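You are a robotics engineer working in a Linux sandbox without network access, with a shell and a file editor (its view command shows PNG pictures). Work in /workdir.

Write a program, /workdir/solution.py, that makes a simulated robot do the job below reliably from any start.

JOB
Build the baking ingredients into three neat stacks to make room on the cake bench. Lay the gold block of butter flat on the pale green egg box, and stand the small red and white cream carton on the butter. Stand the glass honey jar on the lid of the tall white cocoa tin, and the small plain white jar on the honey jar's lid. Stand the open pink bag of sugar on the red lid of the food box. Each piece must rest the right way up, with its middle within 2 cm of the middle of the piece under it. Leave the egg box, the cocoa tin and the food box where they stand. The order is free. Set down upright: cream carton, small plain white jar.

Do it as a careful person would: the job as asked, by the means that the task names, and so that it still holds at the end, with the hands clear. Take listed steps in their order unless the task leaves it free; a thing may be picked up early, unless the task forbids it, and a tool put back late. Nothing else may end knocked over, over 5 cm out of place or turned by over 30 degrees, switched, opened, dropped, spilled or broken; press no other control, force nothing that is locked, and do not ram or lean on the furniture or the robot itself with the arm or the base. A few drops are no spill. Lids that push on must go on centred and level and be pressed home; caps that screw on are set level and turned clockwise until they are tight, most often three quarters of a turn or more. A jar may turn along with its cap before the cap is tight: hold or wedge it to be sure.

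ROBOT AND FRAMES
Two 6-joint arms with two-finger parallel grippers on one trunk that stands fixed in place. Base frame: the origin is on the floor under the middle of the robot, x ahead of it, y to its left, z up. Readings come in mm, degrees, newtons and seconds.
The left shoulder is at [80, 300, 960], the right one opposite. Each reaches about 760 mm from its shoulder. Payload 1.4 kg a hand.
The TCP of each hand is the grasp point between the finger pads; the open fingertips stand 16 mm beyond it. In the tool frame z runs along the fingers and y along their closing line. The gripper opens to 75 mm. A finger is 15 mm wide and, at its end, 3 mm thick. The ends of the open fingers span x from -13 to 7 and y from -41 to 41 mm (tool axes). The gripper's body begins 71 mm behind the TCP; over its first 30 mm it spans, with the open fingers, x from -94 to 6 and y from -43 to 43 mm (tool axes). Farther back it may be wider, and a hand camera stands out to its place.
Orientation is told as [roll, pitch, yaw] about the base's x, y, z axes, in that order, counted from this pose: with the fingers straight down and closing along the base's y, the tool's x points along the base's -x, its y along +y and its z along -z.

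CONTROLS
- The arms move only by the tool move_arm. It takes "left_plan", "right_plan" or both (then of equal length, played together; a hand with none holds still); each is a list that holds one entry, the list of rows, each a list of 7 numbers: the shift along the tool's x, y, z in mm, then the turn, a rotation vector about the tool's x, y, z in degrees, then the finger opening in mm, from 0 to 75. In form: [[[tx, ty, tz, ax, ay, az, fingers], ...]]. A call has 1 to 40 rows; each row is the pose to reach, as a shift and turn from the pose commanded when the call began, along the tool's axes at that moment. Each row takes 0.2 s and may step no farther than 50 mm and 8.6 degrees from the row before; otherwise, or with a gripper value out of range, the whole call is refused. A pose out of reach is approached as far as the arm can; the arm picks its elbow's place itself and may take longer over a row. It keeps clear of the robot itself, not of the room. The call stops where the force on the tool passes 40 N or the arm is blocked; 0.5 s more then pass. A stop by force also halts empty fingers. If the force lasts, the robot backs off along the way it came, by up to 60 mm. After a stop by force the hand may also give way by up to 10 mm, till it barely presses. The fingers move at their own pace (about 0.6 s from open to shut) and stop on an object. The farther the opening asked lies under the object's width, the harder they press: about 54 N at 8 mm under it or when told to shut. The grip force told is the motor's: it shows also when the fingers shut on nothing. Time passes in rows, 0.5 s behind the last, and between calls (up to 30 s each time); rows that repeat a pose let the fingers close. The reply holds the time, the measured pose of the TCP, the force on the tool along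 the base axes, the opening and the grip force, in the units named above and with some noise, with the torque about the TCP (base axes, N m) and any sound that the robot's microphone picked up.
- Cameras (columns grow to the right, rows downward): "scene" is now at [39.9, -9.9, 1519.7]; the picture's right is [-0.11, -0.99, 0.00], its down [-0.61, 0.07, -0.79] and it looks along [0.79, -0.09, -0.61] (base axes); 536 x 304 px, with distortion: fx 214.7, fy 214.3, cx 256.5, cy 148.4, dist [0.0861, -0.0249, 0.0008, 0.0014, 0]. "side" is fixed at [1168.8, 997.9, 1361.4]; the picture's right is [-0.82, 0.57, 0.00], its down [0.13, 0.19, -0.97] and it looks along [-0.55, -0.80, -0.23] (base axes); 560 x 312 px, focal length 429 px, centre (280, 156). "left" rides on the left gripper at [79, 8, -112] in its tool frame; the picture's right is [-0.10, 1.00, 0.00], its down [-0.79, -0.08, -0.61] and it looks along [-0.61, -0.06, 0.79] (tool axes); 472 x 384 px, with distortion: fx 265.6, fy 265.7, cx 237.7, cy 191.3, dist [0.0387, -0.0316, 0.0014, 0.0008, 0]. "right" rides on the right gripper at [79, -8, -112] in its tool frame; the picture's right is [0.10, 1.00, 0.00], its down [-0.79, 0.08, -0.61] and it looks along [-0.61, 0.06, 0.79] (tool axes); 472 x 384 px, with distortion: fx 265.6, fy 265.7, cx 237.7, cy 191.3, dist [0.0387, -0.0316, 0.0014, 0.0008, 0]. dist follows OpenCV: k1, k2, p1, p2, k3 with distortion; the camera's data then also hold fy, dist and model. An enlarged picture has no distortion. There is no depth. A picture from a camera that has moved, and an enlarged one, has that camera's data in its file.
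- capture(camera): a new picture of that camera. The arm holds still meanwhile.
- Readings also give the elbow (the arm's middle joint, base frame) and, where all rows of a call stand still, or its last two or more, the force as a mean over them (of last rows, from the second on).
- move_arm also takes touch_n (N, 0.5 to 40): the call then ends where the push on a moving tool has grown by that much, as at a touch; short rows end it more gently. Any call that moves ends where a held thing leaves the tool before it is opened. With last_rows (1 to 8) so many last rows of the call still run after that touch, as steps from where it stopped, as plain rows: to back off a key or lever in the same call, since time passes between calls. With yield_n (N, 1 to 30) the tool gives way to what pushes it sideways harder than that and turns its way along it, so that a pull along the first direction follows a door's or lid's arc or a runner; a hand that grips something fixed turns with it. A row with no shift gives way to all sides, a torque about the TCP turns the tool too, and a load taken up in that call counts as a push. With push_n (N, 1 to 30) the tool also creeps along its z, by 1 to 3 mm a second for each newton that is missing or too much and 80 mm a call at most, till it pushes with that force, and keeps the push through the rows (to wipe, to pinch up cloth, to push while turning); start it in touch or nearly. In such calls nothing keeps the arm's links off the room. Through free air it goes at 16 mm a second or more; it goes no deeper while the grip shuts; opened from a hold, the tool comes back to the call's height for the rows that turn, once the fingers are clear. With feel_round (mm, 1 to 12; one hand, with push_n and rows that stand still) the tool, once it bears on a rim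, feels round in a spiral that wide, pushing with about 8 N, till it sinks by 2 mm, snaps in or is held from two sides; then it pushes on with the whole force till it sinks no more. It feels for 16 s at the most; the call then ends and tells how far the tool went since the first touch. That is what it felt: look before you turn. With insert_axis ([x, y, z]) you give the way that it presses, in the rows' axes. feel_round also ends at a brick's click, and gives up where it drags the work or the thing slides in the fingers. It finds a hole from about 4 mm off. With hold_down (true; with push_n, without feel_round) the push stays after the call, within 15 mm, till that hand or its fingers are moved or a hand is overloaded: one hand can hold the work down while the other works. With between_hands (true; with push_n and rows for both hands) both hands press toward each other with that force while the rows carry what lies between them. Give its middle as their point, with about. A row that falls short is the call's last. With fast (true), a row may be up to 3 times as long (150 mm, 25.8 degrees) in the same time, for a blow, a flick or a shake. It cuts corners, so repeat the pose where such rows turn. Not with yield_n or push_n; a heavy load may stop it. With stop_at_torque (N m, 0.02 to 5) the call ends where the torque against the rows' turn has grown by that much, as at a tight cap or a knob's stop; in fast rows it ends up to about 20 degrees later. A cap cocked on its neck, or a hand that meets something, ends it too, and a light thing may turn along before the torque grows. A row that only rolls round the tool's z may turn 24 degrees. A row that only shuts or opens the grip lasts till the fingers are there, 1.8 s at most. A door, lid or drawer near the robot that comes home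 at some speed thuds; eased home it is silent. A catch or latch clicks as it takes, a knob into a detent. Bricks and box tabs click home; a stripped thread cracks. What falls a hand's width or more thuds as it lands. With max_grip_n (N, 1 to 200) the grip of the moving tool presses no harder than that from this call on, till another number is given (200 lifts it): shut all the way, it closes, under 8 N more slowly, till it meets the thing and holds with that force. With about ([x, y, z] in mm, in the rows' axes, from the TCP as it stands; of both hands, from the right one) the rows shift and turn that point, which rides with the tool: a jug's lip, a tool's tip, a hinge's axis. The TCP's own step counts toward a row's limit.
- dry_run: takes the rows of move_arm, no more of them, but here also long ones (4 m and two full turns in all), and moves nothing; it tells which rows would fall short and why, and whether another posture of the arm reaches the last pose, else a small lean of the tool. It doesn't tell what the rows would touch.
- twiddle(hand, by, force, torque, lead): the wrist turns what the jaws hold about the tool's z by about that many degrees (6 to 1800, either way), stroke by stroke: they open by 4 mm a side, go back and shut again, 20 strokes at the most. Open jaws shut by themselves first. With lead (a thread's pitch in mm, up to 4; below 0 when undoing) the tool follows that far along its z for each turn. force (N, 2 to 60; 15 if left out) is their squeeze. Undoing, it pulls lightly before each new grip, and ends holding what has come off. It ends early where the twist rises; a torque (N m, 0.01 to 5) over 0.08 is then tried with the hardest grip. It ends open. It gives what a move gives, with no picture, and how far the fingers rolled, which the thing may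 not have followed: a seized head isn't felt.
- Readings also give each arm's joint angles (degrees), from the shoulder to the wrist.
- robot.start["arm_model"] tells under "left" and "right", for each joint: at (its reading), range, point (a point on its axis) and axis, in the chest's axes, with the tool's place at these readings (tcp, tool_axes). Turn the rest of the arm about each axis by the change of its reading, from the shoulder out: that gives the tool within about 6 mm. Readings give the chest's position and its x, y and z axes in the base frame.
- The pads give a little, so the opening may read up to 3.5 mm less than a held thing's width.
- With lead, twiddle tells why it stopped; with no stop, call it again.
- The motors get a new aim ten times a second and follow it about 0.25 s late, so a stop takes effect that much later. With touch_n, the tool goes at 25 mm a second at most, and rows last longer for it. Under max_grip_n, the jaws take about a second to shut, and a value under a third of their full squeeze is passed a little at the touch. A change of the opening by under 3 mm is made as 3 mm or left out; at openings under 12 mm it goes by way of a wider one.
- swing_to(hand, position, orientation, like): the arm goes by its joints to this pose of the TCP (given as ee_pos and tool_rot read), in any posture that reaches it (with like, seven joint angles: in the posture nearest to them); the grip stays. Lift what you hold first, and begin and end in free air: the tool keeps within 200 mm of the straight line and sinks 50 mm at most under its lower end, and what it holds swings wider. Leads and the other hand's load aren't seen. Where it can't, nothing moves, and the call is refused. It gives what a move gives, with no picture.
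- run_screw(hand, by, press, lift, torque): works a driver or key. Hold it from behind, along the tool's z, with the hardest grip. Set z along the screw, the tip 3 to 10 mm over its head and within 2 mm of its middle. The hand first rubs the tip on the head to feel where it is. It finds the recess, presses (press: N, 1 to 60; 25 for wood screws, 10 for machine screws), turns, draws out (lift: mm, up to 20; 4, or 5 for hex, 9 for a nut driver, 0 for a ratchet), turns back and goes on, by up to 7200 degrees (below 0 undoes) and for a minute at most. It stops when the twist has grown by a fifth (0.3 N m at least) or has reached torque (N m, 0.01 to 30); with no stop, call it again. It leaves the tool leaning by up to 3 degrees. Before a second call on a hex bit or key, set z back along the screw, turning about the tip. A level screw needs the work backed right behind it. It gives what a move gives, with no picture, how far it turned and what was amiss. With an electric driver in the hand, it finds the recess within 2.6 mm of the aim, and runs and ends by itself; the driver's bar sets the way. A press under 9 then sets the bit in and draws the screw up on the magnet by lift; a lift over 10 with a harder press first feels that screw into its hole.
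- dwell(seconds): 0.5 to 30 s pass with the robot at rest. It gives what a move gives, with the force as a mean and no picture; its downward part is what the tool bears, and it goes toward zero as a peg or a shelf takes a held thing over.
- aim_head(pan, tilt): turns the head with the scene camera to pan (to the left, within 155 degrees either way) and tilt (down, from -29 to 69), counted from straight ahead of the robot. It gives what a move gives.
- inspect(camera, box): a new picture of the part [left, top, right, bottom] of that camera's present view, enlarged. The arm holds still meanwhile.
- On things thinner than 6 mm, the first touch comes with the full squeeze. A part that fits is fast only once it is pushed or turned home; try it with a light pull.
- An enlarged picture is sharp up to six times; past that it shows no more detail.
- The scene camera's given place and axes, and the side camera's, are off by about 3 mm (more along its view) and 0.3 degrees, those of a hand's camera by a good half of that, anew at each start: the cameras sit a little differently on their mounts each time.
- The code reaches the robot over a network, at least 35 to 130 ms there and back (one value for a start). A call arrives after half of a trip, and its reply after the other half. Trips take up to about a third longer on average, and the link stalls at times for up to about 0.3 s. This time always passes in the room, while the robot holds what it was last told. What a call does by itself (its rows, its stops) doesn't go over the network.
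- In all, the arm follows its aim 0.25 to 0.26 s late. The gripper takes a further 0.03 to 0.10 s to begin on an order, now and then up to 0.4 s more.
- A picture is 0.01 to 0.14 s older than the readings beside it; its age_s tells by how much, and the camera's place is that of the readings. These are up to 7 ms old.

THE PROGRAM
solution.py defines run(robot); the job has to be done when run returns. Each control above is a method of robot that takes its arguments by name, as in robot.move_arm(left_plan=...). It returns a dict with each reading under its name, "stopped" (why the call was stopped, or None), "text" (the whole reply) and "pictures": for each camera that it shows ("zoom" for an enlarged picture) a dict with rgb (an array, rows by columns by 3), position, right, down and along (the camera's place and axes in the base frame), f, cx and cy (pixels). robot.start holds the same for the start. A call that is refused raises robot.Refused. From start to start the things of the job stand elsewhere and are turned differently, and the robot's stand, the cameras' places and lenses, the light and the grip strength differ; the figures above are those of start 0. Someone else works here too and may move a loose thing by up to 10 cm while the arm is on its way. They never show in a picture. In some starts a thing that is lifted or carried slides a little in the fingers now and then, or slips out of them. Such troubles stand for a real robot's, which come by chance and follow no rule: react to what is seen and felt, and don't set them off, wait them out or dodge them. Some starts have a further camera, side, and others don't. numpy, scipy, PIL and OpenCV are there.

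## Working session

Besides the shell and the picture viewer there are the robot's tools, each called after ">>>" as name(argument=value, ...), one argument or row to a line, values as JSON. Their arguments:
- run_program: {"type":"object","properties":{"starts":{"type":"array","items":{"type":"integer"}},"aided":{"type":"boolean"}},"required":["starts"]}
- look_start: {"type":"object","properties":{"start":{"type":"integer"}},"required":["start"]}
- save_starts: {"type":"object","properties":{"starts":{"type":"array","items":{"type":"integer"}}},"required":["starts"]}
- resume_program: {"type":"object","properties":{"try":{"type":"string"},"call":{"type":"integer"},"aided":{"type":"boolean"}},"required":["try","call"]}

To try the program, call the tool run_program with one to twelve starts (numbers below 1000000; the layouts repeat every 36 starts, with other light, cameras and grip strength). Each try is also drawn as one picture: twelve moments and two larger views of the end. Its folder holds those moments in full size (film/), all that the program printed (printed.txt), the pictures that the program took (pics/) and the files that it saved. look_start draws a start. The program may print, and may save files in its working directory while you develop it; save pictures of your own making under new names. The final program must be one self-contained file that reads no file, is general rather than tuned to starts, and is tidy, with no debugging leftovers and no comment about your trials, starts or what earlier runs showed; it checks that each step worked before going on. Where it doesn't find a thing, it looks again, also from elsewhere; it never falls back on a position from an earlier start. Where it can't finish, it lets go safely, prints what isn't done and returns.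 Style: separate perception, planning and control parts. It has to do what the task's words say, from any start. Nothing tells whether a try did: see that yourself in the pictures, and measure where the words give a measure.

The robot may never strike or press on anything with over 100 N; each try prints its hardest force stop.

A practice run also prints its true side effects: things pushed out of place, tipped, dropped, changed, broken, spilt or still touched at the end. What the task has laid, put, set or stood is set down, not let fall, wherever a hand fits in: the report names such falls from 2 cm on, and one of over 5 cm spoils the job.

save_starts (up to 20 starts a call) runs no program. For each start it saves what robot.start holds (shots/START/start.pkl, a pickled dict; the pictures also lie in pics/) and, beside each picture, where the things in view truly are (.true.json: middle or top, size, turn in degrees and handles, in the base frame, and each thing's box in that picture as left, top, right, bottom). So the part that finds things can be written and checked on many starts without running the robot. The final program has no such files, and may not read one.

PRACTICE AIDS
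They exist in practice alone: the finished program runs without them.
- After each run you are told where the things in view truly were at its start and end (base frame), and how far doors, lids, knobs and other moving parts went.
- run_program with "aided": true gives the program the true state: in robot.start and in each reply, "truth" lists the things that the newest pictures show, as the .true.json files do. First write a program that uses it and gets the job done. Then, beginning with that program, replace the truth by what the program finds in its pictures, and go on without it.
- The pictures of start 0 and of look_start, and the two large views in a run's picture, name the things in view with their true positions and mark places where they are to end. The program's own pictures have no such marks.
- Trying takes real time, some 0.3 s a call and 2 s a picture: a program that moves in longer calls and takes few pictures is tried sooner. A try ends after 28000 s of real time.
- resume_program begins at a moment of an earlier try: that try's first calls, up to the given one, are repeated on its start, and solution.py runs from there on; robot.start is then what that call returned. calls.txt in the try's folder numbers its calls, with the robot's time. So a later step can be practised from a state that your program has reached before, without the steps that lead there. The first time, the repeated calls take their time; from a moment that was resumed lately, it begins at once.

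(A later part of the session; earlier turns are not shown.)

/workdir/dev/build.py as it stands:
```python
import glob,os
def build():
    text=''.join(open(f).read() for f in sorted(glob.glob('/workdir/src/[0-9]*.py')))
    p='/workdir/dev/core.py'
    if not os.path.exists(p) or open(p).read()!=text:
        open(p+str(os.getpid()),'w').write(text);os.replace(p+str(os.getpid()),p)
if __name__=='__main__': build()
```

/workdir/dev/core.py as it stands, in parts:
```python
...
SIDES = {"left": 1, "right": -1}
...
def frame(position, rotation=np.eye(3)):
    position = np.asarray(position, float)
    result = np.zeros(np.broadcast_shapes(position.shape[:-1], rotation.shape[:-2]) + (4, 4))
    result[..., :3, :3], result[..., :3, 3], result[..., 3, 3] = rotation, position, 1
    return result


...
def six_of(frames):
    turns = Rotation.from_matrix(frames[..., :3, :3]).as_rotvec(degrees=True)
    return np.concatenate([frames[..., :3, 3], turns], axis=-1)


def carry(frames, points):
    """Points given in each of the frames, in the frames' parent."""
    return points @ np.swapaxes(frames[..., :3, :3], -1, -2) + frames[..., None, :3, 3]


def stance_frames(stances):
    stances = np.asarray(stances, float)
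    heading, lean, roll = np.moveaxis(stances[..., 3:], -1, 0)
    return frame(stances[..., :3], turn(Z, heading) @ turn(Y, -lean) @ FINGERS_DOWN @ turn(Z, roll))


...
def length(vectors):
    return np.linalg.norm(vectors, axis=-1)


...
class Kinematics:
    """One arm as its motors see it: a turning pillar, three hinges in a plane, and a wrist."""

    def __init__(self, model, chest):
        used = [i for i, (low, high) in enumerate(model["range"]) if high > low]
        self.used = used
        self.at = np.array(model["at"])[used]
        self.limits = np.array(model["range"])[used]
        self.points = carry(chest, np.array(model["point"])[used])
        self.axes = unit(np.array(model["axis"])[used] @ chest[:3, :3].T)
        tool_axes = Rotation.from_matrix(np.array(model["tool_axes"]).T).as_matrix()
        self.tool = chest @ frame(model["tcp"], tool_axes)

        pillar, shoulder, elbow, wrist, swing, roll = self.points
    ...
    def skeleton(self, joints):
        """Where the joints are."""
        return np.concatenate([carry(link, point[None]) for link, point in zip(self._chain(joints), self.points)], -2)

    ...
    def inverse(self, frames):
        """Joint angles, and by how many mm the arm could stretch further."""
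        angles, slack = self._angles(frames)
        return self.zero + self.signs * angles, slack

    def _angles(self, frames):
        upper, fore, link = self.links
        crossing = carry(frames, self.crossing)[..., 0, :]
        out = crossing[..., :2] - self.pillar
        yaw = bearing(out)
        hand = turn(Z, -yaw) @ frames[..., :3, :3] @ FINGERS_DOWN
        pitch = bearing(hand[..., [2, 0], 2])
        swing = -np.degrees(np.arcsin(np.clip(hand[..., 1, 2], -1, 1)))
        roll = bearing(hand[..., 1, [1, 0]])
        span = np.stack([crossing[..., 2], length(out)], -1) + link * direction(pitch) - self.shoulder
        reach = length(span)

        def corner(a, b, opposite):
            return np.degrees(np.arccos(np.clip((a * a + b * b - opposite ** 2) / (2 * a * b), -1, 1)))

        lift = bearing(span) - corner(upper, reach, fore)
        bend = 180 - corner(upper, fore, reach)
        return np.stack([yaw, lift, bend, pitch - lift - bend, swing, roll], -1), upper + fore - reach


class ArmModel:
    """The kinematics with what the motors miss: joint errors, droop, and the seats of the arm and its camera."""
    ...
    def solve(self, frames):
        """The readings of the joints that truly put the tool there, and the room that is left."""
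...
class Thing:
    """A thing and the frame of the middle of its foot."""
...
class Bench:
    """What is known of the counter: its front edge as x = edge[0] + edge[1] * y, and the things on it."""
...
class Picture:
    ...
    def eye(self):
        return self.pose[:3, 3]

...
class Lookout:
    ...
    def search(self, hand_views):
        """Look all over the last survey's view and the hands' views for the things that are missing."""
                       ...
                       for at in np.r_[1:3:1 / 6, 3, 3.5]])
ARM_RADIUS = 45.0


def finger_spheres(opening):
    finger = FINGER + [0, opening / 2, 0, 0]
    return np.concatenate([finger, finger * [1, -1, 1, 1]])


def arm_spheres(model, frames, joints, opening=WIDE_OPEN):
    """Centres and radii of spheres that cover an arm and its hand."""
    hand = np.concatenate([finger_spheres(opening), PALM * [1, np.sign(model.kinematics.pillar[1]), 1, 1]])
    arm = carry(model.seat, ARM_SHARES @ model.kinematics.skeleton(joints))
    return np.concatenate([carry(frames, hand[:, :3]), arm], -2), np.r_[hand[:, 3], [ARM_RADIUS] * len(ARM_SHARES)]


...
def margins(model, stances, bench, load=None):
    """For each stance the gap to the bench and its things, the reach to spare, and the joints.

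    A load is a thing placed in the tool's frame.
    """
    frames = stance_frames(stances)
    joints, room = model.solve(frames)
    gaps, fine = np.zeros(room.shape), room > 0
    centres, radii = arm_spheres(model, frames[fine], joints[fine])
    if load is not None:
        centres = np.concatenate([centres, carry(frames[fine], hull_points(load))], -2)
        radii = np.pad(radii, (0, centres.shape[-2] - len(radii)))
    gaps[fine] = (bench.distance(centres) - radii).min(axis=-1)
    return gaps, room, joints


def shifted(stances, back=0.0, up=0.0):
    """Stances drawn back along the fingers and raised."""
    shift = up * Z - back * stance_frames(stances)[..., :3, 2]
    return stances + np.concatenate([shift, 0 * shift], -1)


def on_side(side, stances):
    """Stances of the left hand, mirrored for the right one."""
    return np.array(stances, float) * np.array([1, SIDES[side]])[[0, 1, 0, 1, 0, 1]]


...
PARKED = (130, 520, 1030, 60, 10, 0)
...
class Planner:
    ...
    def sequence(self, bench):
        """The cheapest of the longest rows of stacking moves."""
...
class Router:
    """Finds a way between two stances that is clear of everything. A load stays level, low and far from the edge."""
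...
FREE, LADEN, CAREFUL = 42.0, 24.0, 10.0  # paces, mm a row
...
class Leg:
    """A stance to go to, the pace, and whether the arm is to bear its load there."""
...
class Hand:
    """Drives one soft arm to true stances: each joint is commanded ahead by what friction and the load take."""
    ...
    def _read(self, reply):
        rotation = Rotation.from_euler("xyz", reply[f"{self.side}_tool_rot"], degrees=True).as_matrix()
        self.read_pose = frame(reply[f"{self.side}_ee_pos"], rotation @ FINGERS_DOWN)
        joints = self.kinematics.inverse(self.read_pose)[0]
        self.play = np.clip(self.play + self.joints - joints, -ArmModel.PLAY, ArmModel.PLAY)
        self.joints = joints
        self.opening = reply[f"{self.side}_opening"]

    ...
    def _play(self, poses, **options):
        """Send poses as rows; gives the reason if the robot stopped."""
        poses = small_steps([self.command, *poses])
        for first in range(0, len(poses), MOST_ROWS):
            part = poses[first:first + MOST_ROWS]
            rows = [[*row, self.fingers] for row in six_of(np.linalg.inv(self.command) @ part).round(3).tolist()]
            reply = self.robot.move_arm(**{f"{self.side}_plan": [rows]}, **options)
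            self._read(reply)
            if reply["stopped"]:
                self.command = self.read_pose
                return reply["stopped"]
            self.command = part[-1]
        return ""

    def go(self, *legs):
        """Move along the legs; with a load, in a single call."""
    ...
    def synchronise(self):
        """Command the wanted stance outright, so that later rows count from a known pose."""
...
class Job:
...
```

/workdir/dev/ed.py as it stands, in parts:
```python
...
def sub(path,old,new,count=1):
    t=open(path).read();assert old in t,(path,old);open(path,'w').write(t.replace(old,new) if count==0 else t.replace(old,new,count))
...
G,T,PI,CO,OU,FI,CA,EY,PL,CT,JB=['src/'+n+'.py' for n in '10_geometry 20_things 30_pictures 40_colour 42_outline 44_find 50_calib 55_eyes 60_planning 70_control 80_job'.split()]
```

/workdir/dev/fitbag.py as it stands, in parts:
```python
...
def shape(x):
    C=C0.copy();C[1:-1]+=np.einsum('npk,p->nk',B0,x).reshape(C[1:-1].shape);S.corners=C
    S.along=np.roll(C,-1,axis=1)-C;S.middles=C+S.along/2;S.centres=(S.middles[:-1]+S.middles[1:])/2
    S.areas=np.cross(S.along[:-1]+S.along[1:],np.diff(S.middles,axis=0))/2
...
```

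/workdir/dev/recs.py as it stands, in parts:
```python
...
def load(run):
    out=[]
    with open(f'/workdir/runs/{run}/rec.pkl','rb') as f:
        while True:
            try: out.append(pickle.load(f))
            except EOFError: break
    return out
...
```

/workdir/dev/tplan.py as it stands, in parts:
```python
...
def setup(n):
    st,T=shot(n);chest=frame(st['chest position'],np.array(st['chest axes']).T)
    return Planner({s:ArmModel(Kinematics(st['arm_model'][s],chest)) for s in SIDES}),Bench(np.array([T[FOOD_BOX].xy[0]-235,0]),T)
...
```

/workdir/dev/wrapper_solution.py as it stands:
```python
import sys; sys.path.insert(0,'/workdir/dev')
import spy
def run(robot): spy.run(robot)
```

View /workdir/runs/027_start223/film.png

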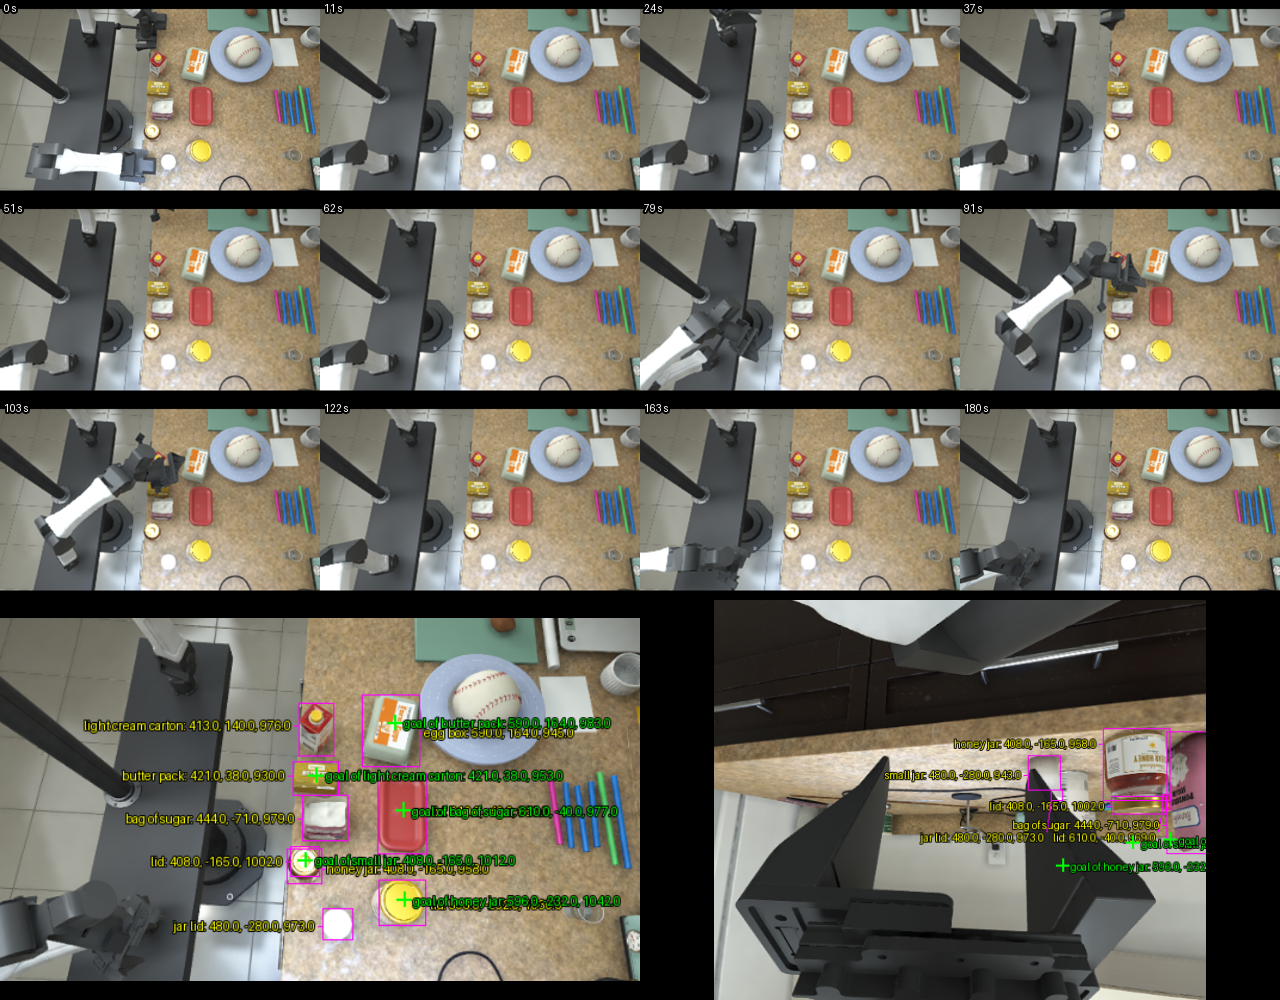

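```bash
cd /workdir; export OMP_NUM_THREADS=1; grep -l dry_run dev/*.py tmp/*.py 2>/dev/null | head; sed -n 70,92p runs/027_start223/calls.txt | cut -c1-260; cat dev/recs.py; cat dev/ed.py; grep -h "out of reach" runs/0*/log.txt | grep -o "(row.*;" | sed 's/row [0-9]*: //' | sort | uniq -c | sort -rn | head; grep -l "robot's body" runs/0*/log.txt runs/0*/printed.txt 2>/dev/null
```

```text
70 152.8 s inspect
71 152.9 s inspect
72 153.0 s inspect
73 163.5 s move_arm
74 164.3 s move_arm
75 165.1 s move_arm
76 166.2 s move_arm
77 167.2 s move_arm
78 167.3 s inspect
79 167.4 s inspect
80 167.6 s inspect
81 167.7 s inspect
82 168.0 s capture
83 169.6 s move_arm
84 170.4 s move_arm
85 171.3 s move_arm
86 172.3 s move_arm
87 173.4 s move_arm
88 174.8 s move_arm
89 176.0 s move_arm
90 179.5 s move_arm
from util import *
import spy
BY={k.name:k for k in KINDS}
def load(run):
    out=[]
    with open(f'/workdir/runs/{run}/rec.pkl','rb') as f:
        while True:
            try: out.append(pickle.load(f))
            except EOFError: break
    return out
def truth(d): return {BY[n]:Thing.standing(BY[n],o['centre'][:2],o['yaw'],o['foot_top_z'][0]) for n,o in d['truth'].items()}
def bench(d): return Bench(d['edge'],{BY[n]:Thing(BY[n],p) for n,p in d['bench'].items()})
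def view(d): return View(spy.unP(d['pic']),d['casts'].get(d.get('side','scene'),np.ones(3)))
def crop(pic,t,margin=25,size=330):
    px=pic.project(carry(t.pose,SURFACES[t.kind].corners.reshape(-1,3)));lo,hi=px.min(0)-margin,px.max(0)+margin;c=(lo+hi)/2;s=size/(hi-lo).max()
    M=np.array([[s,0,size/2-s*c[0]],[0,s,size/2-s*c[1]]]);rgb=cv2.warpAffine(pic.rgb,M,(size,size),flags=cv2.INTER_CUBIC)
    return Picture(rgb,pic.pose,pic.focal*s,pic.centre*s+M[:,2],cv2.warpAffine(pic.valid.astype(np.uint8),M,(size,size))>0)
def offset(d):
    """scene frame minus truth, from the things on the counter"""
    B,Tr=bench(d),truth(d);v=[B.things[k].xy-Tr[k].xy for k in (BUTTER,EGG_BOX,FOOD_BOX,CARTON) if k in Tr and k in B.things and length(B.things[k].xy-Tr[k].xy)<25]
    return np.median(v,axis=0)
def kin(D,side):
    p=D[0];chest=frame(p['chest'][0],np.array(p['chest'][1]).T);return Kinematics(p['model'][side],chest)
def tour(D):
    """true pictures of the calibration tours, by side"""
    out={}
    for d,side in zip([d for d in D if d['tag']=='cal'],('left','right')):
        S=[Sighting(spy.unP(p),j,pl) for p,j,pl in d['sight']]
        if len(d['errors'])==25: m=ArmModel(kin(D,side),d['errors'])
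        else: C=Calibration(kin(D,side),Grain(spy.unP(D[0]['pic'])));C.add_all(S);m=C.model
        out[side]=[s.true_picture(m) for s in S]
    return out
def first(r):
    """scene view, tour views, edge and truth of a start, cached"""
    f=f'/workdir/tmp/first_{r}.pkl'
    if not os.path.exists(f):
        D=load(r);S=[d for d in D if d['tag']=='scene'];d=S[0];T=truth(d);v=view(d)
        o=np.median([belief(T[k],[v],[t for t in T.values() if t.kind is not k],16)[0].xy-T[k].xy for k in (BUTTER,FOOD_BOX,CARTON,EGG_BOX,COCOA_TIN) if k in T],axis=0)
        pickle.dump((d['pic'],{s:[spy.P(p) for p in ps] for s,ps in tour(D).items()},d['edge'],{k.name:frame([*o,0])@t.pose for k,t in T.items()}),open(f,'wb'))
    pic,tr,edge,T=pickle.load(open(f,'rb'));pic=spy.unP(pic);V=[View(pic,colour_cast(pic))]
    for s,ps in tr.items():
        ps=[spy.unP(p) for p in ps];cast=np.median([colour_cast(p) for p in ps],axis=0);V+=[View(p,cast) for p in ps]
    return V,edge,{BY[n]:Thing(BY[n],p) for n,p in T.items()}
RUNS=sorted(os.path.basename(os.path.dirname(p)) for p in glob.glob('/workdir/runs/0[2-9]*/rec.pkl') if p.split('/')[-2][:3] not in('020','022'))
def shifted_truth(d):
    o=offset(d);return {k:Thing(k,frame([*o,0])@t.pose) for k,t in truth(d).items()}
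def models(D): return {s:ArmModel(kin(D,s),d['errors']) for d,s in zip([d for d in D if d['tag']=='cal'],('left','right'))}
import os;os.chdir('/workdir')
def sub(path,old,new,count=1):
    t=open(path).read();assert old in t,(path,old);open(path,'w').write(t.replace(old,new) if count==0 else t.replace(old,new,count))
def between(path,a,b,new):
    t=open(path).read();i=t.index(a);j=t.index(b,i) if b else len(t);open(path,'w').write(t[:i]+new+t[j:])
G,T,PI,CO,OU,FI,CA,EY,PL,CT,JB=['src/'+n+'.py' for n in '10_geometry 20_things 30_pictures 40_colour 42_outline 44_find 50_calib 55_eyes 60_planning 70_control 80_job'.split()]
      7 (joint 4 at its end (1 is at the shoulder);
      6 (the arm would meet the robot's body;
      3 (the arm can't take that pose from this posture;
runs/027_start223/log.txt
```

```bash
cd /workdir/dev; export OMP_NUM_THREADS=1; cat > t30.py <<'EOF'
from recs import *
R=load('../runs/027_start223') if False else None
import pickle
f=open('../runs/027_start223/rec.pkl','rb');R=[]
while True:
    try:R.append(pickle.load(f))
    except EOFError:break
p=[d for d in R if d['tag']=='pano'][0];cal=[d for d in R if d['tag']=='cal'];b=[d for d in R if d['tag']=='bench'][-1]
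chest=frame(p['chest'][0],np.array(p['chest'][1]).T)
K=Kinematics(p['model']['right'],chest);M=ArmModel(K,cal[1]['errors'])
print('limits',K.limits.tolist());print('points',K.points.round().tolist(),'links',K.links,'crossing',K.crossing)
names={k.name:k for k in KINDS}
bench=Bench(b['edge'],{names[n]:Thing(names[n],P) for n,P in b['bench'].items()})
start=on_side('right',PARKED);goal=shifted(np.array([405.9,-164.3,960,18,60,0]),back=STANDOFF)
way=Router(M,start,goal,bench).way();print(way)
kn=[start,*way]
for a,c in zip(kn,kn[1:]):
    for s in np.linspace(0,1,9):
        st=a+(c-a)*s;j,room=M.solve(stance_frames(st));print(st.round(),j.round(),round(float(room)),K.skeleton(j)[3].round())
EOF
timeout 100 python3 t30.py
```

```text
limits [[-148.0, 173.0], [-88.0, 118.0], [2.0, 175.0], [-88.0, 88.0], [2.0, 178.0], [-118.0, 118.0]]
points [[60.0, -300.0, 919.0], [80.0, -300.0, 960.0], [117.0, -300.0, 1221.0], [350.0, -300.0, 1124.0], [388.0, -300.0, 1050.0], [348.0, -300.0, 1015.0]] links [264.  252.2  74. ] crossing [[ -44.     0.  -166.3]]
[[ 249.3 -206.9  968.2    2.1   51.3    0. ]
 [ 340.  -185.7 1000.    18.    60.     0. ]]
[ 130. -520. 1030.  -60.   10.    0.] [-67.  -6.  98.  81.  88. -10.] 20 [ 153. -522. 1274.]
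[ 145. -481. 1022.  -52.   15.    0.] [-60. -17. 109.  77.  87. -10.] 34 [ 155. -465. 1265.]
[ 160. -442. 1015.  -44.   20.    0.] [-51. -27. 117.  73.  87.  -8.] 45 [ 152. -413. 1255.]
[ 175. -403. 1007.  -37.   25.    0.] [-38. -36. 124.  70.  89.  -4.] 54 [ 145. -366. 1242.]
[ 190. -363.  999.  -29.   31.    0.] [-21. -43. 130.  67.  93.   4.] 64 [ 135. -329. 1228.]
[ 205. -324.  991.  -21.   36.    0.] [ -2. -47. 134.  63. 100.  14.] 76 [ 127. -302. 1213.]
[ 219. -285.  984.  -13.   41.    0.] [ 17. -48. 138.  57. 108.  21.] 93 [ 124. -281. 1197.]
[ 234. -246.  976.   -6.   46.    0.] [ 30. -47. 142.  49. 114.  25.] 99 [ 125. -262. 1179.]
[ 249. -207.  968.    2.   51.    0.] [ 40. -44. 146.  37. 117.  23.] 87 [ 127. -244. 1159.]
[ 249. -207.  968.    2.   51.    0.] [ 40. -44. 146.  37. 117.  23.] 87 [ 127. -244. 1159.]
[ 261. -204.  972.    4.   52.    0.] [ 37. -43. 146.  34. 114.  19.] 88 [ 133. -245. 1158.]
[ 272. -202.  976.    6.   53.    0.] [ 35. -42. 145.  30. 111.  16.] 89 [ 139. -245. 1158.]
[ 283. -199.  980.    8.   55.    0.] [ 32. -40. 145.  27. 108.  12.] 90 [ 146. -246. 1157.]
[ 295. -196.  984.   10.   56.    0.] [ 30. -39. 145.  24. 105.   9.] 91 [ 153. -246. 1157.]
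[ 306. -194.  988.   12.   57.    0.] [ 28. -37. 144.  21. 102.   7.] 93 [ 160. -247. 1157.]
[ 317. -191.  992.   14.   58.    0.] [ 26. -35. 143.  18.  99.   4.] 96 [ 168. -247. 1157.]
[ 329. -188.  996.   16.   59.    0.] [ 24. -33. 142.  15.  96.   2.] 98 [ 176. -248. 1157.]
[ 340. -186. 1000.   18.   60.    0.] [ 22. -31. 141.  13.  93.  -0.] 101 [ 185. -248. 1157.]
```

```bash
cd /workdir; cat > dev/probe_body.py <<'EOF'
import sys,pickle; sys.path.insert(0,'/workdir/dev')
from core import *
def run(robot):
    hands={s:Hand(robot,s) for s in SIDES}
    for hand in hands.values():
        back = hand.stance - [60, 0, 0, 0, 0, 0]
        hand.go(*(Leg(stance, FREE) for stance in (back, shifted(back, up=100), on_side(hand.side, PARKED))))
        hand.synchronise()
    h=hands['right'];h.go(Leg(on_side('right',(270,280,1150,25,50,0)),FREE),Leg(on_side('right',(400,250,1150,0,55,0)),FREE));h.synchronise()
    rng=np.random.default_rng(1);out=[]
    while len(out)<450:
        a=np.array([440,rng.uniform(-520,200),rng.uniform(930,1180),rng.uniform(-60,70),rng.uniform(0,100),0])
        if a[2]>1050 and rng.random()<.5: continue
        line=a+np.linspace(0,-380,39)[:,None]*np.eye(6)[0]
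        j,slack=h.kinematics.inverse(stance_frames(line));lo,hi=h.kinematics.limits.T
        ok=(slack>3)&((j>lo+2)&(j<hi-2)).all(-1)
        if not ok[:12].all(): continue
        n=int(np.argmin(np.r_[ok,False]));line=line[:n]
        rows=[[*r,75] for r in six_of(np.linalg.inv(h.command)@stance_frames(line)).round(3).tolist()]
        try: r=robot.dry_run(right_plan=[rows])
        except robot.Refused as e: print('refused',e);out.append(None);continue
        if len(out)<6: print(r['text'][:700],list(r))
        out.append((line,r['text']))
    pickle.dump((out,robot.start['arm_model'],robot.start['chest position'],robot.start['chest axes']),open('probe.pkl','wb'))
EOF
cat > solution.py <<'EOF'
import sys; sys.path.insert(0,'/workdir/dev')
import probe_body
def run(robot): probe_body.run(robot)
EOF
```

```text
(no output)
```

>>> run_program(
  starts=[223],
  aided=true,
)

```text
start 223: the program ran to its end; ended at 71 s after 456 calls; force stops 0; side effects: none; picture: runs/028_start223/film.png
truly, at the start (base frame, mm): butter pack middle [421.0, 38.0, 930.0], turned 0.0 degrees; egg box middle [590.0, 164.0, 945.0], turned -101.0 degrees; light cream carton middle [413.0, 140.0, 976.0], turned -122.0 degrees; honey jar middle [408.0, -165.0, 958.0], turned -109.0 degrees; lid middle [596.0, -232.0, 1030.0], turned 79.0 degrees; small jar middle [480.0, -280.0, 943.0], turned -90.0 degrees; lid middle [408.0, -165.0, 1002.0], turned -109.0 degrees; bag of sugar middle [444.0, -71.0, 979.0], turned 0.0 degrees; lid middle [610.0, -40.0, 969.0], turned -90.0 degrees; jar lid middle [480.0, -280.0, 973.0], turned -90.0 degrees; lid middle [413.0, 140.0, 1041.0], turned -122.0 degrees; cocoa tin middle [596.0, -232.0, 973.0], turned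 79.0 degrees; top tool unit drawer middle [612.0, -285.0, 780.0], slid to 0.0 (shut 0.0, open 475.0); second tool unit drawer middle [612.0, -285.0, 636.0], slid to 0.0 (shut 0.0, open 475.0); food box middle [610.0, -40.0, 940.0], turned -90.0 degrees; right tin cupboard door middle [414.0, 166.0, 511.0], turned to 0.0 degrees (shut 0.0, open 108.0)
truly, at the end (base frame, mm): butter pack middle [421.0, 38.0, 930.0], turned 0.0 degrees; egg box middle [590.0, 164.0, 945.0], turned -101.0 degrees; light cream carton middle [413.0, 140.0, 976.0], turned -122.0 degrees; honey jar middle [408.0, -165.0, 958.0], turned -109.0 degrees; lid middle [596.0, -232.0, 1030.0], turned 79.0 degrees; small jar middle [480.0, -280.0, 943.0], turned -90.0 degrees; lid middle [408.0, -165.0, 1002.0], turned -109.0 degrees; bag of sugar middle [444.0, -71.0, 979.0], turned 0.0 degrees; lid middle [610.0, -40.0, 969.0], turned -90.0 degrees; jar lid middle [480.0, -280.0, 973.0], turned -90.0 degrees; cocoa tin middle [596.0, -232.0, 973.0], turned 79.0 degrees; food box middle [610.0, -40.0, 940.0], turned -90.0 degrees; lid middle [413.0, 140.0, 1041.0], turned -122.0 degrees; top tool unit drawer middle [612.0, -285.0, 780.0], slid to 0.0 (shut 0.0, open 475.0)
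truly, parts that move: top tool unit drawer slides from 0 (shut) to 475 (open) mm: 0 at the start, 0 to 0 on the way, 0 at the end; second tool unit drawer slides from 0 (shut) to 475 (open) mm: 0 at the start, 0 to 0 on the way, 0 at the end; right tin cupboard door turns from 0 (shut) to 108 (open) degrees: 0 at the start, 0 to 0 on the way, 0 at the end
right hand would fall short: row 36 (row 36: the arm would meet the robot's body; short by 5.0 mm and 0.0 degrees; no clear posture reaches the last pose from here; it does with the tool turned by [4.0, 30.0, 0.0] degrees about the base axes) ['stopped', 'text', 'right hand would fall short', 'truth', 'pictures']
every row is in reach ['stopped', 'text', 'every row is in reach', 'truth', 'pictures']
every row is in reach ['stopped', 'text', 'every row is in reach', 'truth', 'pictures']
every row is in reach ['stopped', 'text', 'every row is in reach', 'truth', 'pictures']
every row is in reach ['stopped', 'text', 'every row is in reach', 'truth', 'pictures']
every row is in reach ['stopped', 'text', 'every row is in reach', 'truth', 'pictures']
```

```bash
cd /workdir; cp dev/wrapper_solution.py solution.py; cd dev; export OMP_NUM_THREADS=1; cat > t31.py <<'EOF'
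from recs import *
import re,collections
out,model,cp,ca=pickle.load(open('../runs/028_start223/probe.pkl','rb'))
K=Kinematics(model['right'],frame(cp,np.array(ca).T));M=ArmModel(K)
C=collections.Counter();bad=[];good=[]
for o in out:
    if o is None: C['refused']+=1;continue
    line,t=o;m=re.search(r'\(row (\d+): ([^;]*);',t)
    C[m and m[2]]+=1
    if m:
        i=int(m[1])-1
        if 'body' in m[2] and i>0: bad.append(line[i])
        good+=list(line[:i])
    else: good+=list(line)
bad,good=np.array(bad),np.array(good)
if __name__=='__main__':
    print(C,len(bad),len(good))
    for s in bad[np.argsort(bad[:,1])][::5]:
        F=stance_frames(s);j=K.inverse(F)[0];cam=carry(F,np.array([[85,-8,-120.]]))[0];w=carry(F,np.array([[-44,0,-166.]]))[0]
        print(s[:5].round(),'j',j.round(),'cam',cam.round(),'wrist',w.round())
EOF
timeout 100 python3 t31.py
```

```text
Counter({None: 318, "the arm would meet the robot's body": 131, "the arm can't take that pose from this posture": 1}) 131 12583
[ 190. -482.  973.  -58.   53.] j [-52. -53. 149.  31.  95.   4.] cam [ 105. -362.  977.] wrist [ 133. -392. 1108.]
[ 140. -390.  939.   -4.   44.] j [-93. -45. 145.  80.  46. -89.] cam [  -5. -388.  965.] wrist [  55. -384. 1089.]
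[ 220. -373. 1006.   -0.   80.] j [-87. -56. 150.  68.  11. -72.] cam [  87. -381.  943.] wrist [  64. -373. 1078.]
[ 140. -328.  942.  -48.    8.] j [-25. -42. 139.  76.  93.  23.] cam [  67. -259. 1049.] wrist [ 154. -344. 1112.]
[ 230. -300. 1046.  -27.   74.] j [ 60. -50. 136.  81. 163.  77.] cam [ 102. -245.  998.] wrist [  99. -235. 1135.]
[ 230. -288.  959.   22.   43.] j [-11. -55. 146.  51.  68. -25.] cam [  99. -348.  987.] wrist [ 154. -318. 1109.]
[ 240. -266. 1077.   14.   84.] j [-13. -85. 149.  32.  63.  -3.] cam [ 118. -305. 1004.] wrist [  84. -305. 1137.]
[ 230. -237.  939.   32.   32.] j [ 16. -42. 143.  48.  82. -13.] cam [ 119. -315.  997.] wrist [ 188. -263. 1104.]
[ 260. -217.  960.   14.   68.] j [ 37. -72. 164.  22. 111.   9.] cam [ 123. -259.  927.] wrist [ 127. -250. 1063.]
[ 240. -187. 1018.   37.   78.] j [ 18. -80. 159.  24.  71.  -4.] cam [ 138. -276.  960.] wrist [ 118. -281. 1095.]
[ 200. -114.  938.   41.   72.] j [ 72. -68. 172.   6. 120.  11.] cam [  99. -211.  893.] wrist [  90. -207. 1030.]
[110. -65. 982. -16.  30.] j [ 88.  -3. 107.  84. 119. 107.] cam [ -20.  -35. 1044.] wrist [  68.  -53. 1147.]
[130. -24. 985. -14.  38.] j [ 89.   8.  98.  85. 127. 107.] cam [  -9.    3. 1026.] wrist [  63.   -7. 1142.]
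[130.  -9. 954.  11.  60.] j [100.   2. 119.  58. 150.  89.] cam [-12. -44. 941.] wrist [  11.  -32. 1075.]
[  90.   14. 1162.   41.   52.] j [101.  -5.  76.  76. 133.  46.] cam [ -15.  -89. 1168.] wrist [  12.  -55. 1298.]
[  60.   27. 1079.   59.   69.] j [109. -26. 125.  22. 135.  23.] cam [  -6. -100. 1043.] wrist [ -11.  -93. 1180.]
[ 70.  29. 970.  30.  21.] j [ 91.   7.  98.  64. 109.  60.] cam [ -33.  -39. 1050.] wrist [  53.   19. 1140.]
[120.  33. 951.  24.  56.] j [ 99.   1. 120.  38. 144.  64.] cam [-11. -33. 947.] wrist [  16.  -12. 1079.]
[130.  44. 974.   4.  38.] j [ 89.  14.  92.  71. 128.  85.] cam [ -10.   27. 1017.] wrist [  63.   40. 1133.]
[ 90.  66. 984.  53.  70.] j [102. -13. 140.  -9. 135.  21.] cam [ 12. -52. 944.] wrist [   5.  -47. 1081.]
[120.  82. 985.  18.  53.] j [ 97.  14.  96.  56. 142.  72.] cam [-17.  29. 989.] wrist [  19.   50. 1120.]
[ 100.   96. 1001.   12.   53.] j [100.  23.  79.  74. 143.  86.] cam [ -42.   57. 1005.] wrist [  -3.   74. 1136.]
[100. 105. 942.  29.  44.] j [ 95.  16. 100.  43. 130.  59.] cam [-23.  29. 970.] wrist [  27.   65. 1092.]
[ 110.  129. 1139.   47.   67.] j [ 97.   1.  88.  35. 135.  25.] cam [  18.   18. 1109.] wrist [  18.   30. 1246.]
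[120. 152. 971.  47.  78.] j [ 97.  10. 129. -30. 139.  15.] cam [ 33.  47. 913.] wrist [  16.   40. 1049.]
[ 150.  164. 1022.   41.   99.] j [ 96.  21. 131. -78. 145. -13.] cam [ 76.  89. 918.] wrist [  20.   52. 1038.]
[ 100.  182. 1019.   26.   60.] j [ 99.  29.  71.  53. 146.  59.] cam [ -28.  111. 1005.] wrist [ -10.  128. 1140.]
```

```bash
cd /workdir/dev; export OMP_NUM_THREADS=1; cat > t32.py <<'EOF'
from t31 import *
def trunk(points,cx,cz,r,ey,mr):
    x,y,z=np.moveaxis(points,-1,0)
    beam=np.sqrt((x-cx)**2+np.maximum(np.abs(y)-ey,0)**2+(z-cz)**2)-r
    return np.minimum(beam,np.hypot(x+70,y)-mr)
def gap(st,*p,H=PALM*[1,-1,1,1]):
    return (trunk(carry(stance_frames(st),H[:,:3]),*p)-H[:,3]).min(-1)
used=on_side('right',[PARKED,*SIGHTING_STANCES,*LOOKING_STANCES,(330,186,1000,-18,60,0),(330,200,985,0,90,0),(325,100,985,-40,95,0)])
for p in [(60,935,85,320,50),(60,940,90,310,70),(55,935,100,310,70),(50,930,105,310,80),(50,940,100,310,80)]:
    g=gap(bad,*p);print(p,'bad gaps top',np.sort(g)[::-1][:8].round(),'good<0',(gap(good,*p)<0).mean().round(3),'used',gap(used,*p).round())
p=(50,940,100,310,80);g=gap(bad,*p)
for s in bad[np.argsort(-g)[:8]]:
    F=stance_frames(s);j=K.inverse(F)[0];print(s[:5].round(),j.round(),carry(F,np.array([[85,-8,-120.]]))[0].round(),gap(s,*p).round())
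EOF
timeout 100 python3 t32.py
```

```text
(60, 935, 85, 320, 50) bad gaps top [41. 23. 23. 23. 22. 20. 17. 13.] good<0 0.138 used [126. 114. 202. 292. 288. 232. 311. 334. 357. 287. 171. 150. 162.  40.  37.  53.]
(60, 940, 90, 310, 70) bad gaps top [21. 15.  9.  7.  7.  6.  3.  3.] good<0 0.165 used [122. 105. 182. 284. 279. 223. 302. 326. 349. 281. 167. 141. 153.  33.  29.  46.]
(55, 935, 100, 310, 70) bad gaps top [21. 12.  6.  6.  3.  3.  3.  3.] good<0 0.178 used [116. 102. 182. 281. 276. 220. 299. 323. 346. 278. 163. 138. 150.  29.  26.  43.]
(50, 930, 105, 310, 80) bad gaps top [13. 11.  7.  5.  4. -2. -3. -5.] good<0 0.176 used [116. 104. 172. 283. 278. 222. 302. 325. 348. 280. 164. 139. 152.  31.  28.  44.]
(50, 940, 100, 310, 80) bad gaps top [11. 10.  2.  2.  1. -3. -7. -7.] good<0 0.178 used [112. 102. 172. 282. 277. 219. 300. 324. 346. 277. 162. 136. 149.  33.  28.  45.]
[ 130.  153. 1155.   33.   68.] [ 97.  16.  65.  52. 146.  38.] [  14.   69. 1123.] 11.0
[ 110. -357.  971.  -15.    8.] [-42. -43. 133.  83.  86. -27.] [  10. -339. 1077.] 10.0
[ 140. -316.  967.  -44.   15.] [-11. -48. 135.  81.  98.  32.] [  52. -243. 1060.] 2.0
[ 120. -378.  956.   -9.   14.] [-51. -43. 136.  77.  81. -41.] [   9. -369. 1052.] 2.0
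[ 110. -379.  964.  -16.   19.] [-63. -47. 135.  79.  77. -45.] [  -6. -353. 1050.] 1.0
[ 170.  104. 1159.   22.   98.] [ 98.   4. 118. -63. 164. -29.] [  74.   56. 1058.] -3.0
[ 120.   30. 1165.   39.   73.] [103. -17. 101.  39. 149.  30.] [  17.  -64. 1118.] -7.0
[ 170. -315.  953.  -18.   13.] [ -8. -40. 136.  71.  92.   9.] [  63. -290. 1050.] -7.0
```

```bash
cd /workdir; export OMP_NUM_THREADS=1; cp -r src tmp/src_run027; cat dev/tplan.py | head -30; cd dev; python3 - <<'EOF'
from ed import *
sub(PL,'''ARM_RADIUS = 45.0
''','''ARM_RADIUS = 45.0
# The upper front corners of the shoulders' beam and of the head's mast, both rounded.
TRUNK_CORNERS, TRUNK_RADIUS = np.array([(105, 315, 1020), (0, 60, 2000)]), 40.0
''')
sub(PL,'''def arm_spheres(model, frames, joints, opening=WIDE_OPEN):
    """Centres and radii of spheres that cover an arm and its hand."""
    hand = np.concatenate([finger_spheres(opening), PALM * [1, np.sign(model.kinematics.pillar[1]), 1, 1]])
''','''def palm_spheres(model):
    return PALM * [1, np.sign(model.kinematics.pillar[1]), 1, 1]


def trunk_gaps(model, frames):
    """How far the palm and its camera stay from the robot's own trunk."""
    centres = carry(np.linalg.inv(model.seat) @ frames, palm_spheres(model)[:, :3])
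    centres[..., 1] = np.abs(centres[..., 1])
    distances = np.min([length(np.maximum(centres - corner, 0)) for corner in TRUNK_CORNERS], axis=0)
    return (distances - PALM[:, 3]).min(axis=-1) - TRUNK_RADIUS


def arm_spheres(model, frames, joints, opening=WIDE_OPEN):
    """Centres and radii of spheres that cover an arm and its hand."""
    hand = np.concatenate([finger_spheres(opening), palm_spheres(model)])
''')
sub(PL,'''    """For each stance the gap to the bench and its things, the reach to spare, and the joints.
''','''    """For each stance the gap to the bench and its things, the room that the robot leaves itself, and the joints.
''')
sub(PL,'''    joints, room = model.solve(frames)
    gaps, fine''','''    joints, room = model.solve(frames)
    room = np.minimum(room, trunk_gaps(model, frames))
    gaps, fine''')
sub(CT,'''            self._read(reply)
            if reply["stopped"]:
                self.command = self.read_pose
                return reply["stopped"]
''','''            self._read(reply)
            stopped = reply["stopped"] or ("fell short" if "out of reach" in reply["text"] else "")
            if stopped:
                self.command = self.read_pose
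                return stopped
''')
sub(CT,"gives the reason if the robot stopped.","gives the reason if the arm did not get through them.")
EOF
cat > t33.py <<'EOF'
from t31 import *
M.seat=np.eye(4)
g=trunk_gaps(M,stance_frames(bad));print(np.sort(g)[::-1][:12].round(),np.median(g))
print(trunk_gaps(M,stance_frames(on_side('right',[PARKED,*SIGHTING_STANCES,*LOOKING_STANCES,(330,186,1000,-18,60,0),(330,200,985,0,90,0),(325,100,985,-40,95,0)]))).round())
EOF
timeout 100 python3 t33.py; timeout 100 python3 t30.py | tail -22; grep -h "out of reach" ../runs/0*/log.txt ../runs/0*/printed.txt -l 2>/dev/null
```

```text
from util import *
def setup(n):
    st,T=shot(n);chest=frame(st['chest position'],np.array(st['chest axes']).T)
    return Planner({s:ArmModel(Kinematics(st['arm_model'][s],chest)) for s in SIDES}),Bench(np.array([T[FOOD_BOX].xy[0]-235,0]),T)
def say(m): return f'{m.piece.kind.name[:3]}:{m.side[0]} h{m.grip[0]:.0f} b{m.grip[1]:.0f} L{m.grip[2]:.0f} {m.pick[3]:.0f}>{m.place[3]:.0f} c{m.cost:.1f}'
if __name__=='__main__':
  for n in map(int,sys.argv[1:]):
    P,B=setup(n);t=time.time();S=P.sequence(B)
    print(n,len(S),' | '.join(map(say,S)),'%.1fs'%(time.time()-t),flush=True)
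[ -5. -11. -15. -16. -17. -21. -21. -23. -25. -25. -25. -25.] -58.0
[106.  68. 120. 250. 244. 182. 266. 291. 314. 244. 135.  99. 112.  30.   6.  33.]
[ 252. -457.  997.  -38.   23.    0.] [-37. -13. 113.  60.  90.  -1.] 83 [ 229. -426. 1234.]
[ 276. -444.  991.  -33.   26.    0.] [-31. -13. 115.  55.  90.  -1.] 98 [ 241. -411. 1225.]
[ 301. -432.  984.  -29.   29.    0.] [-27. -12. 117.  50.  90.  -1.] 113 [ 254. -398. 1215.]
[ 325. -419.  978.  -25.   31.    0.] [-23. -11. 118.  45.  90.  -1.] 129 [ 266. -386. 1205.]
[ 325. -419.  978.  -25.   31.    0.] [-23. -11. 118.  45.  90.  -1.] 129 [ 266. -386. 1205.]
[ 324. -391.  983.  -20.   35.    0.] [-18. -16. 122.  43.  90.  -1.] 136 [ 249. -360. 1204.]
[ 323. -363.  988.  -14.   38.    0.] [-12. -21. 126.  41.  90.  -1.] 142 [ 233. -338. 1203.]
[ 323. -335.  993.   -9.   42.    0.] [ -7. -25. 129.  39.  91.  -0.] 139 [ 218. -318. 1201.]
[ 322. -307.  999.   -4.   45.    0.] [ -1. -29. 131.  36.  92.   0.] 132 [ 204. -301. 1198.]
[ 321. -279. 1004.    1.   49.    0.] [  6. -32. 133.  34.  93.   1.] 125 [ 191. -287. 1195.]
[ 320. -251. 1009.    6.   52.    0.] [ 12. -34. 135.  31.  94.   1.] 120 [ 181. -275. 1191.]
[ 319. -223. 1014.   11.   55.    0.] [ 18. -36. 137.  27.  95.   2.] 115 [ 172. -264. 1186.]
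[ 319. -195. 1019.   16.   59.    0.] [ 23. -36. 138.  23.  95.   2.] 110 [ 166. -254. 1180.]
[ 319. -195. 1019.   16.   59.    0.] [ 23. -36. 138.  23.  95.   2.] 110 [ 166. -254. 1180.]
[ 321. -194. 1017.   16.   59.    0.] [ 23. -36. 139.  21.  95.   1.] 109 [ 169. -253. 1178.]
[ 324. -193. 1015.   16.   59.    0.] [ 23. -35. 139.  20.  95.   1.] 108 [ 171. -253. 1175.]
[ 327. -192. 1012.   17.   59.    0.] [ 23. -34. 140.  19.  94.   1.] 106 [ 173. -252. 1172.]
[ 329. -190. 1010.   17.   59.    0.] [ 23. -34. 140.  18.  94.   1.] 105 [ 176. -251. 1169.]
[ 332. -189. 1007.   17.   60.    0.] [ 23. -33. 140.  17.  94.   0.] 104 [ 178. -250. 1166.]
[ 335. -188. 1005.   17.   60.    0.] [ 23. -32. 141.  15.  93.   0.] 103 [ 180. -250. 1163.]
[ 337. -187. 1002.   18.   60.    0.] [ 23. -32. 141.  14.  93.   0.] 102 [ 183. -249. 1160.]
[ 340. -186. 1000.   18.   60.    0.] [ 22. -31. 141.  13.  93.  -0.] 101 [ 185. -248. 1157.]
../runs/010_start5/log.txt
../runs/010_start7/log.txt
../runs/027_start223/log.txt
../runs/003_start0/printed.txt
../runs/018_start1/printed.txt
```

```bash
cd /workdir; export OMP_NUM_THREADS=1; grep -h "out of reach" runs/003_start0/printed.txt runs/018_start1/printed.txt | head -3 | cut -c1-300; cd dev; python3 build.py; cat > t34.py <<'EOF'
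from tplan import *
import core
orig=core.trunk_gaps
for n in map(int,sys.argv[1:]):
    P,B=setup(n);R=[]
    for f in (lambda m,F:np.full(F.shape[:-2],1e3),orig):
        core.trunk_gaps=f;S=P.sequence(B);R.append(sorted(map(say,S)))
    print(n,len(R[0]),len(R[1]),[x for x in R[0] if x not in R[1]],'->',[x for x in R[1] if x not in R[0]],flush=True)
EOF
(timeout 500 python3 t34.py 0 1 2 3 4 5 6 7 8 9 10 11 > ../tmp/a.txt 2>&1 &) ; timeout 500 python3 t34.py 12 13 14 15 16 17 18 19 20 21 22 23 > ../tmp/b.txt 2>&1; sleep 8; cat ../tmp/a.txt ../tmp/b.txt | cut -c1-250
```

```text
2.1637375354766846 dict_keys(['stopped', 'text', 'time_s', 'left_ee_pos', 'left_tool_rot', 'left_wrist_force', 'left_ft_torque', 'left_opening', 'left_grasp_force', 'left_joint angles', 'left_elbow', 'right_ee_pos', 'right_tool_rot', 'right_wrist_force', 'right_ft_torque', 'right_opening', 'right_gr
right hand out of reach, approached as far as the arm can: row 7 (row 7: joint 4 at its end (1 is at the shoulder); short by 14.0 mm and 0.0 degrees)
  69.8 out at [ 625.6 -272.7 1165.3] gap [30.6  4.1 40.1] 7.5 dq [ 0.4  3.8 -8.3 -3.1 -0.5  0.5] f [-7.4, -0.4, -7.6]  ['right hand out of reach, approached as far as the arm can']
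0 5 5 [] -> []
1 5 5 [] -> []
2 5 5 [] -> []
3 5 5 [] -> []
4 5 5 [] -> []
5 5 5 [] -> []
6 5 5 [] -> []
7 5 5 ['but:l h26 b0 L80 0>-36 c3.2'] -> ['but:l h26 b0 L75 0>-36 c3.6']
8 5 5 [] -> []
9 5 5 [] -> []
10 5 5 [] -> []
11 5 5 [] -> []
12 5 5 [] -> []
13 5 5 [] -> []
14 5 5 [] -> []
15 5 5 [] -> []
16 5 5 [] -> []
17 5 5 [] -> []
18 5 5 [] -> []
19 5 5 [] -> []
20 5 5 [] -> []
21 5 5 [] -> []
22 5 5 [] -> []
23 5 5 [] -> []
```

```bash
cd /workdir/dev; export OMP_NUM_THREADS=1; python3 - <<'EOF'
from ed import *
sub(G,'''"""Joint angles, and by how many mm the arm could stretch further."""''','''"""Joint angles, and by how many mm the wrist could go further out or nearer to the pillar."""''')
sub(G,'''        return np.stack([yaw, lift, bend, pitch - lift - bend, swing, roll], -1), upper + fore - reach
''','''        slack = np.minimum(upper + fore - reach, length(out) - self.NEAREST)
        return np.stack([yaw, lift, bend, pitch - lift - bend, swing, roll], -1), slack
''')
sub(G,'''three hinges in a plane, and a wrist."""

''','''three hinges in a plane, and a wrist."""

    NEAREST = 50.0  # nearer to the pillar's axis, the wrist would make the arm whip round

''')
EOF
python3 build.py; cat > ../solution.py <<'EOF'
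import sys; sys.path.insert(0,'/workdir/dev')
import spy,core,numpy as np
def hook(s):
    travel,gaps=core.Job.travel,core.trunk_gaps
    def first(job,hand,goal):
        core.Job.travel=travel
        hand.go(core.Leg(np.array([249.3,-206.9,968.2,2.1,51.3,0]),core.FREE),core.Leg(goal,core.FREE))
    core.Job.travel=first
spy.HOOK=hook
def run(robot): spy.run(robot)
EOF
```

```text
(no output)
```

>>> run_program(
  starts=[223],
  aided=true,
)

```text
start 223: the program ran to its end; ended at 394 s after 219 calls; force stops 0; side effects: none; picture: runs/029_start223/film.png
truly, at the start (base frame, mm): butter pack middle [421.0, 38.0, 930.0], turned 0.0 degrees; egg box middle [590.0, 164.0, 945.0], turned -101.0 degrees; light cream carton middle [413.0, 140.0, 976.0], turned -122.0 degrees; honey jar middle [408.0, -165.0, 958.0], turned -109.0 degrees; lid middle [596.0, -232.0, 1030.0], turned 79.0 degrees; small jar middle [480.0, -280.0, 943.0], turned -90.0 degrees; lid middle [408.0, -165.0, 1002.0], turned -109.0 degrees; bag of sugar middle [444.0, -71.0, 979.0], turned 0.0 degrees; lid middle [610.0, -40.0, 969.0], turned -90.0 degrees; jar lid middle [480.0, -280.0, 973.0], turned -90.0 degrees; lid middle [413.0, 140.0, 1041.0], turned -122.0 degrees; cocoa tin middle [596.0, -232.0, 973.0], turned 79.0 degrees; top tool unit drawer middle [612.0, -285.0, 780.0], slid to 0.0 (shut 0.0, open 475.0); second tool unit drawer middle [612.0, -285.0, 636.0], slid to 0.0 (shut 0.0, open 475.0); food box middle [610.0, -40.0, 940.0], turned -90.0 degrees; right tin cupboard door middle [414.0, 166.0, 511.0], turned to 0.0 degrees (shut 0.0, open 108.0)
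truly, at the end (base frame, mm): butter pack middle [588.0, 166.0, 1000.0], turned -36.0 degrees; egg box middle [590.0, 164.0, 945.0], turned -101.0 degrees; light cream carton middle [589.0, 167.0, 1086.0], turned -101.0 degrees; honey jar middle [595.0, -233.0, 1087.0], turned -121.0 degrees; lid middle [596.0, -232.0, 1030.0], turned 79.0 degrees; small jar middle [594.0, -231.0, 1172.0], turned -86.0 degrees; lid middle [595.0, -233.0, 1132.0], turned -121.0 degrees; bag of sugar middle [612.0, -41.0, 1047.0], turned 25.0 degrees; lid middle [610.0, -40.0, 969.0], turned -90.0 degrees
truly, parts that move: top tool unit drawer slides from 0 (shut) to 475 (open) mm: 0 at the start, 0 to 0 on the way, 0 at the end; second tool unit drawer slides from 0 (shut) to 475 (open) mm: 0 at the start, 0 to 0 on the way, 0 at the end; right tin cupboard door turns from 0 (shut) to 108 (open) degrees: 0 at the start, 0 to 0 on the way, 0 at the end; turntable plate turns from 0 (shut) to 360 (open) degrees: -0.4 at the start, -0.4 to -0.4 on the way, -0.4 at the end
```

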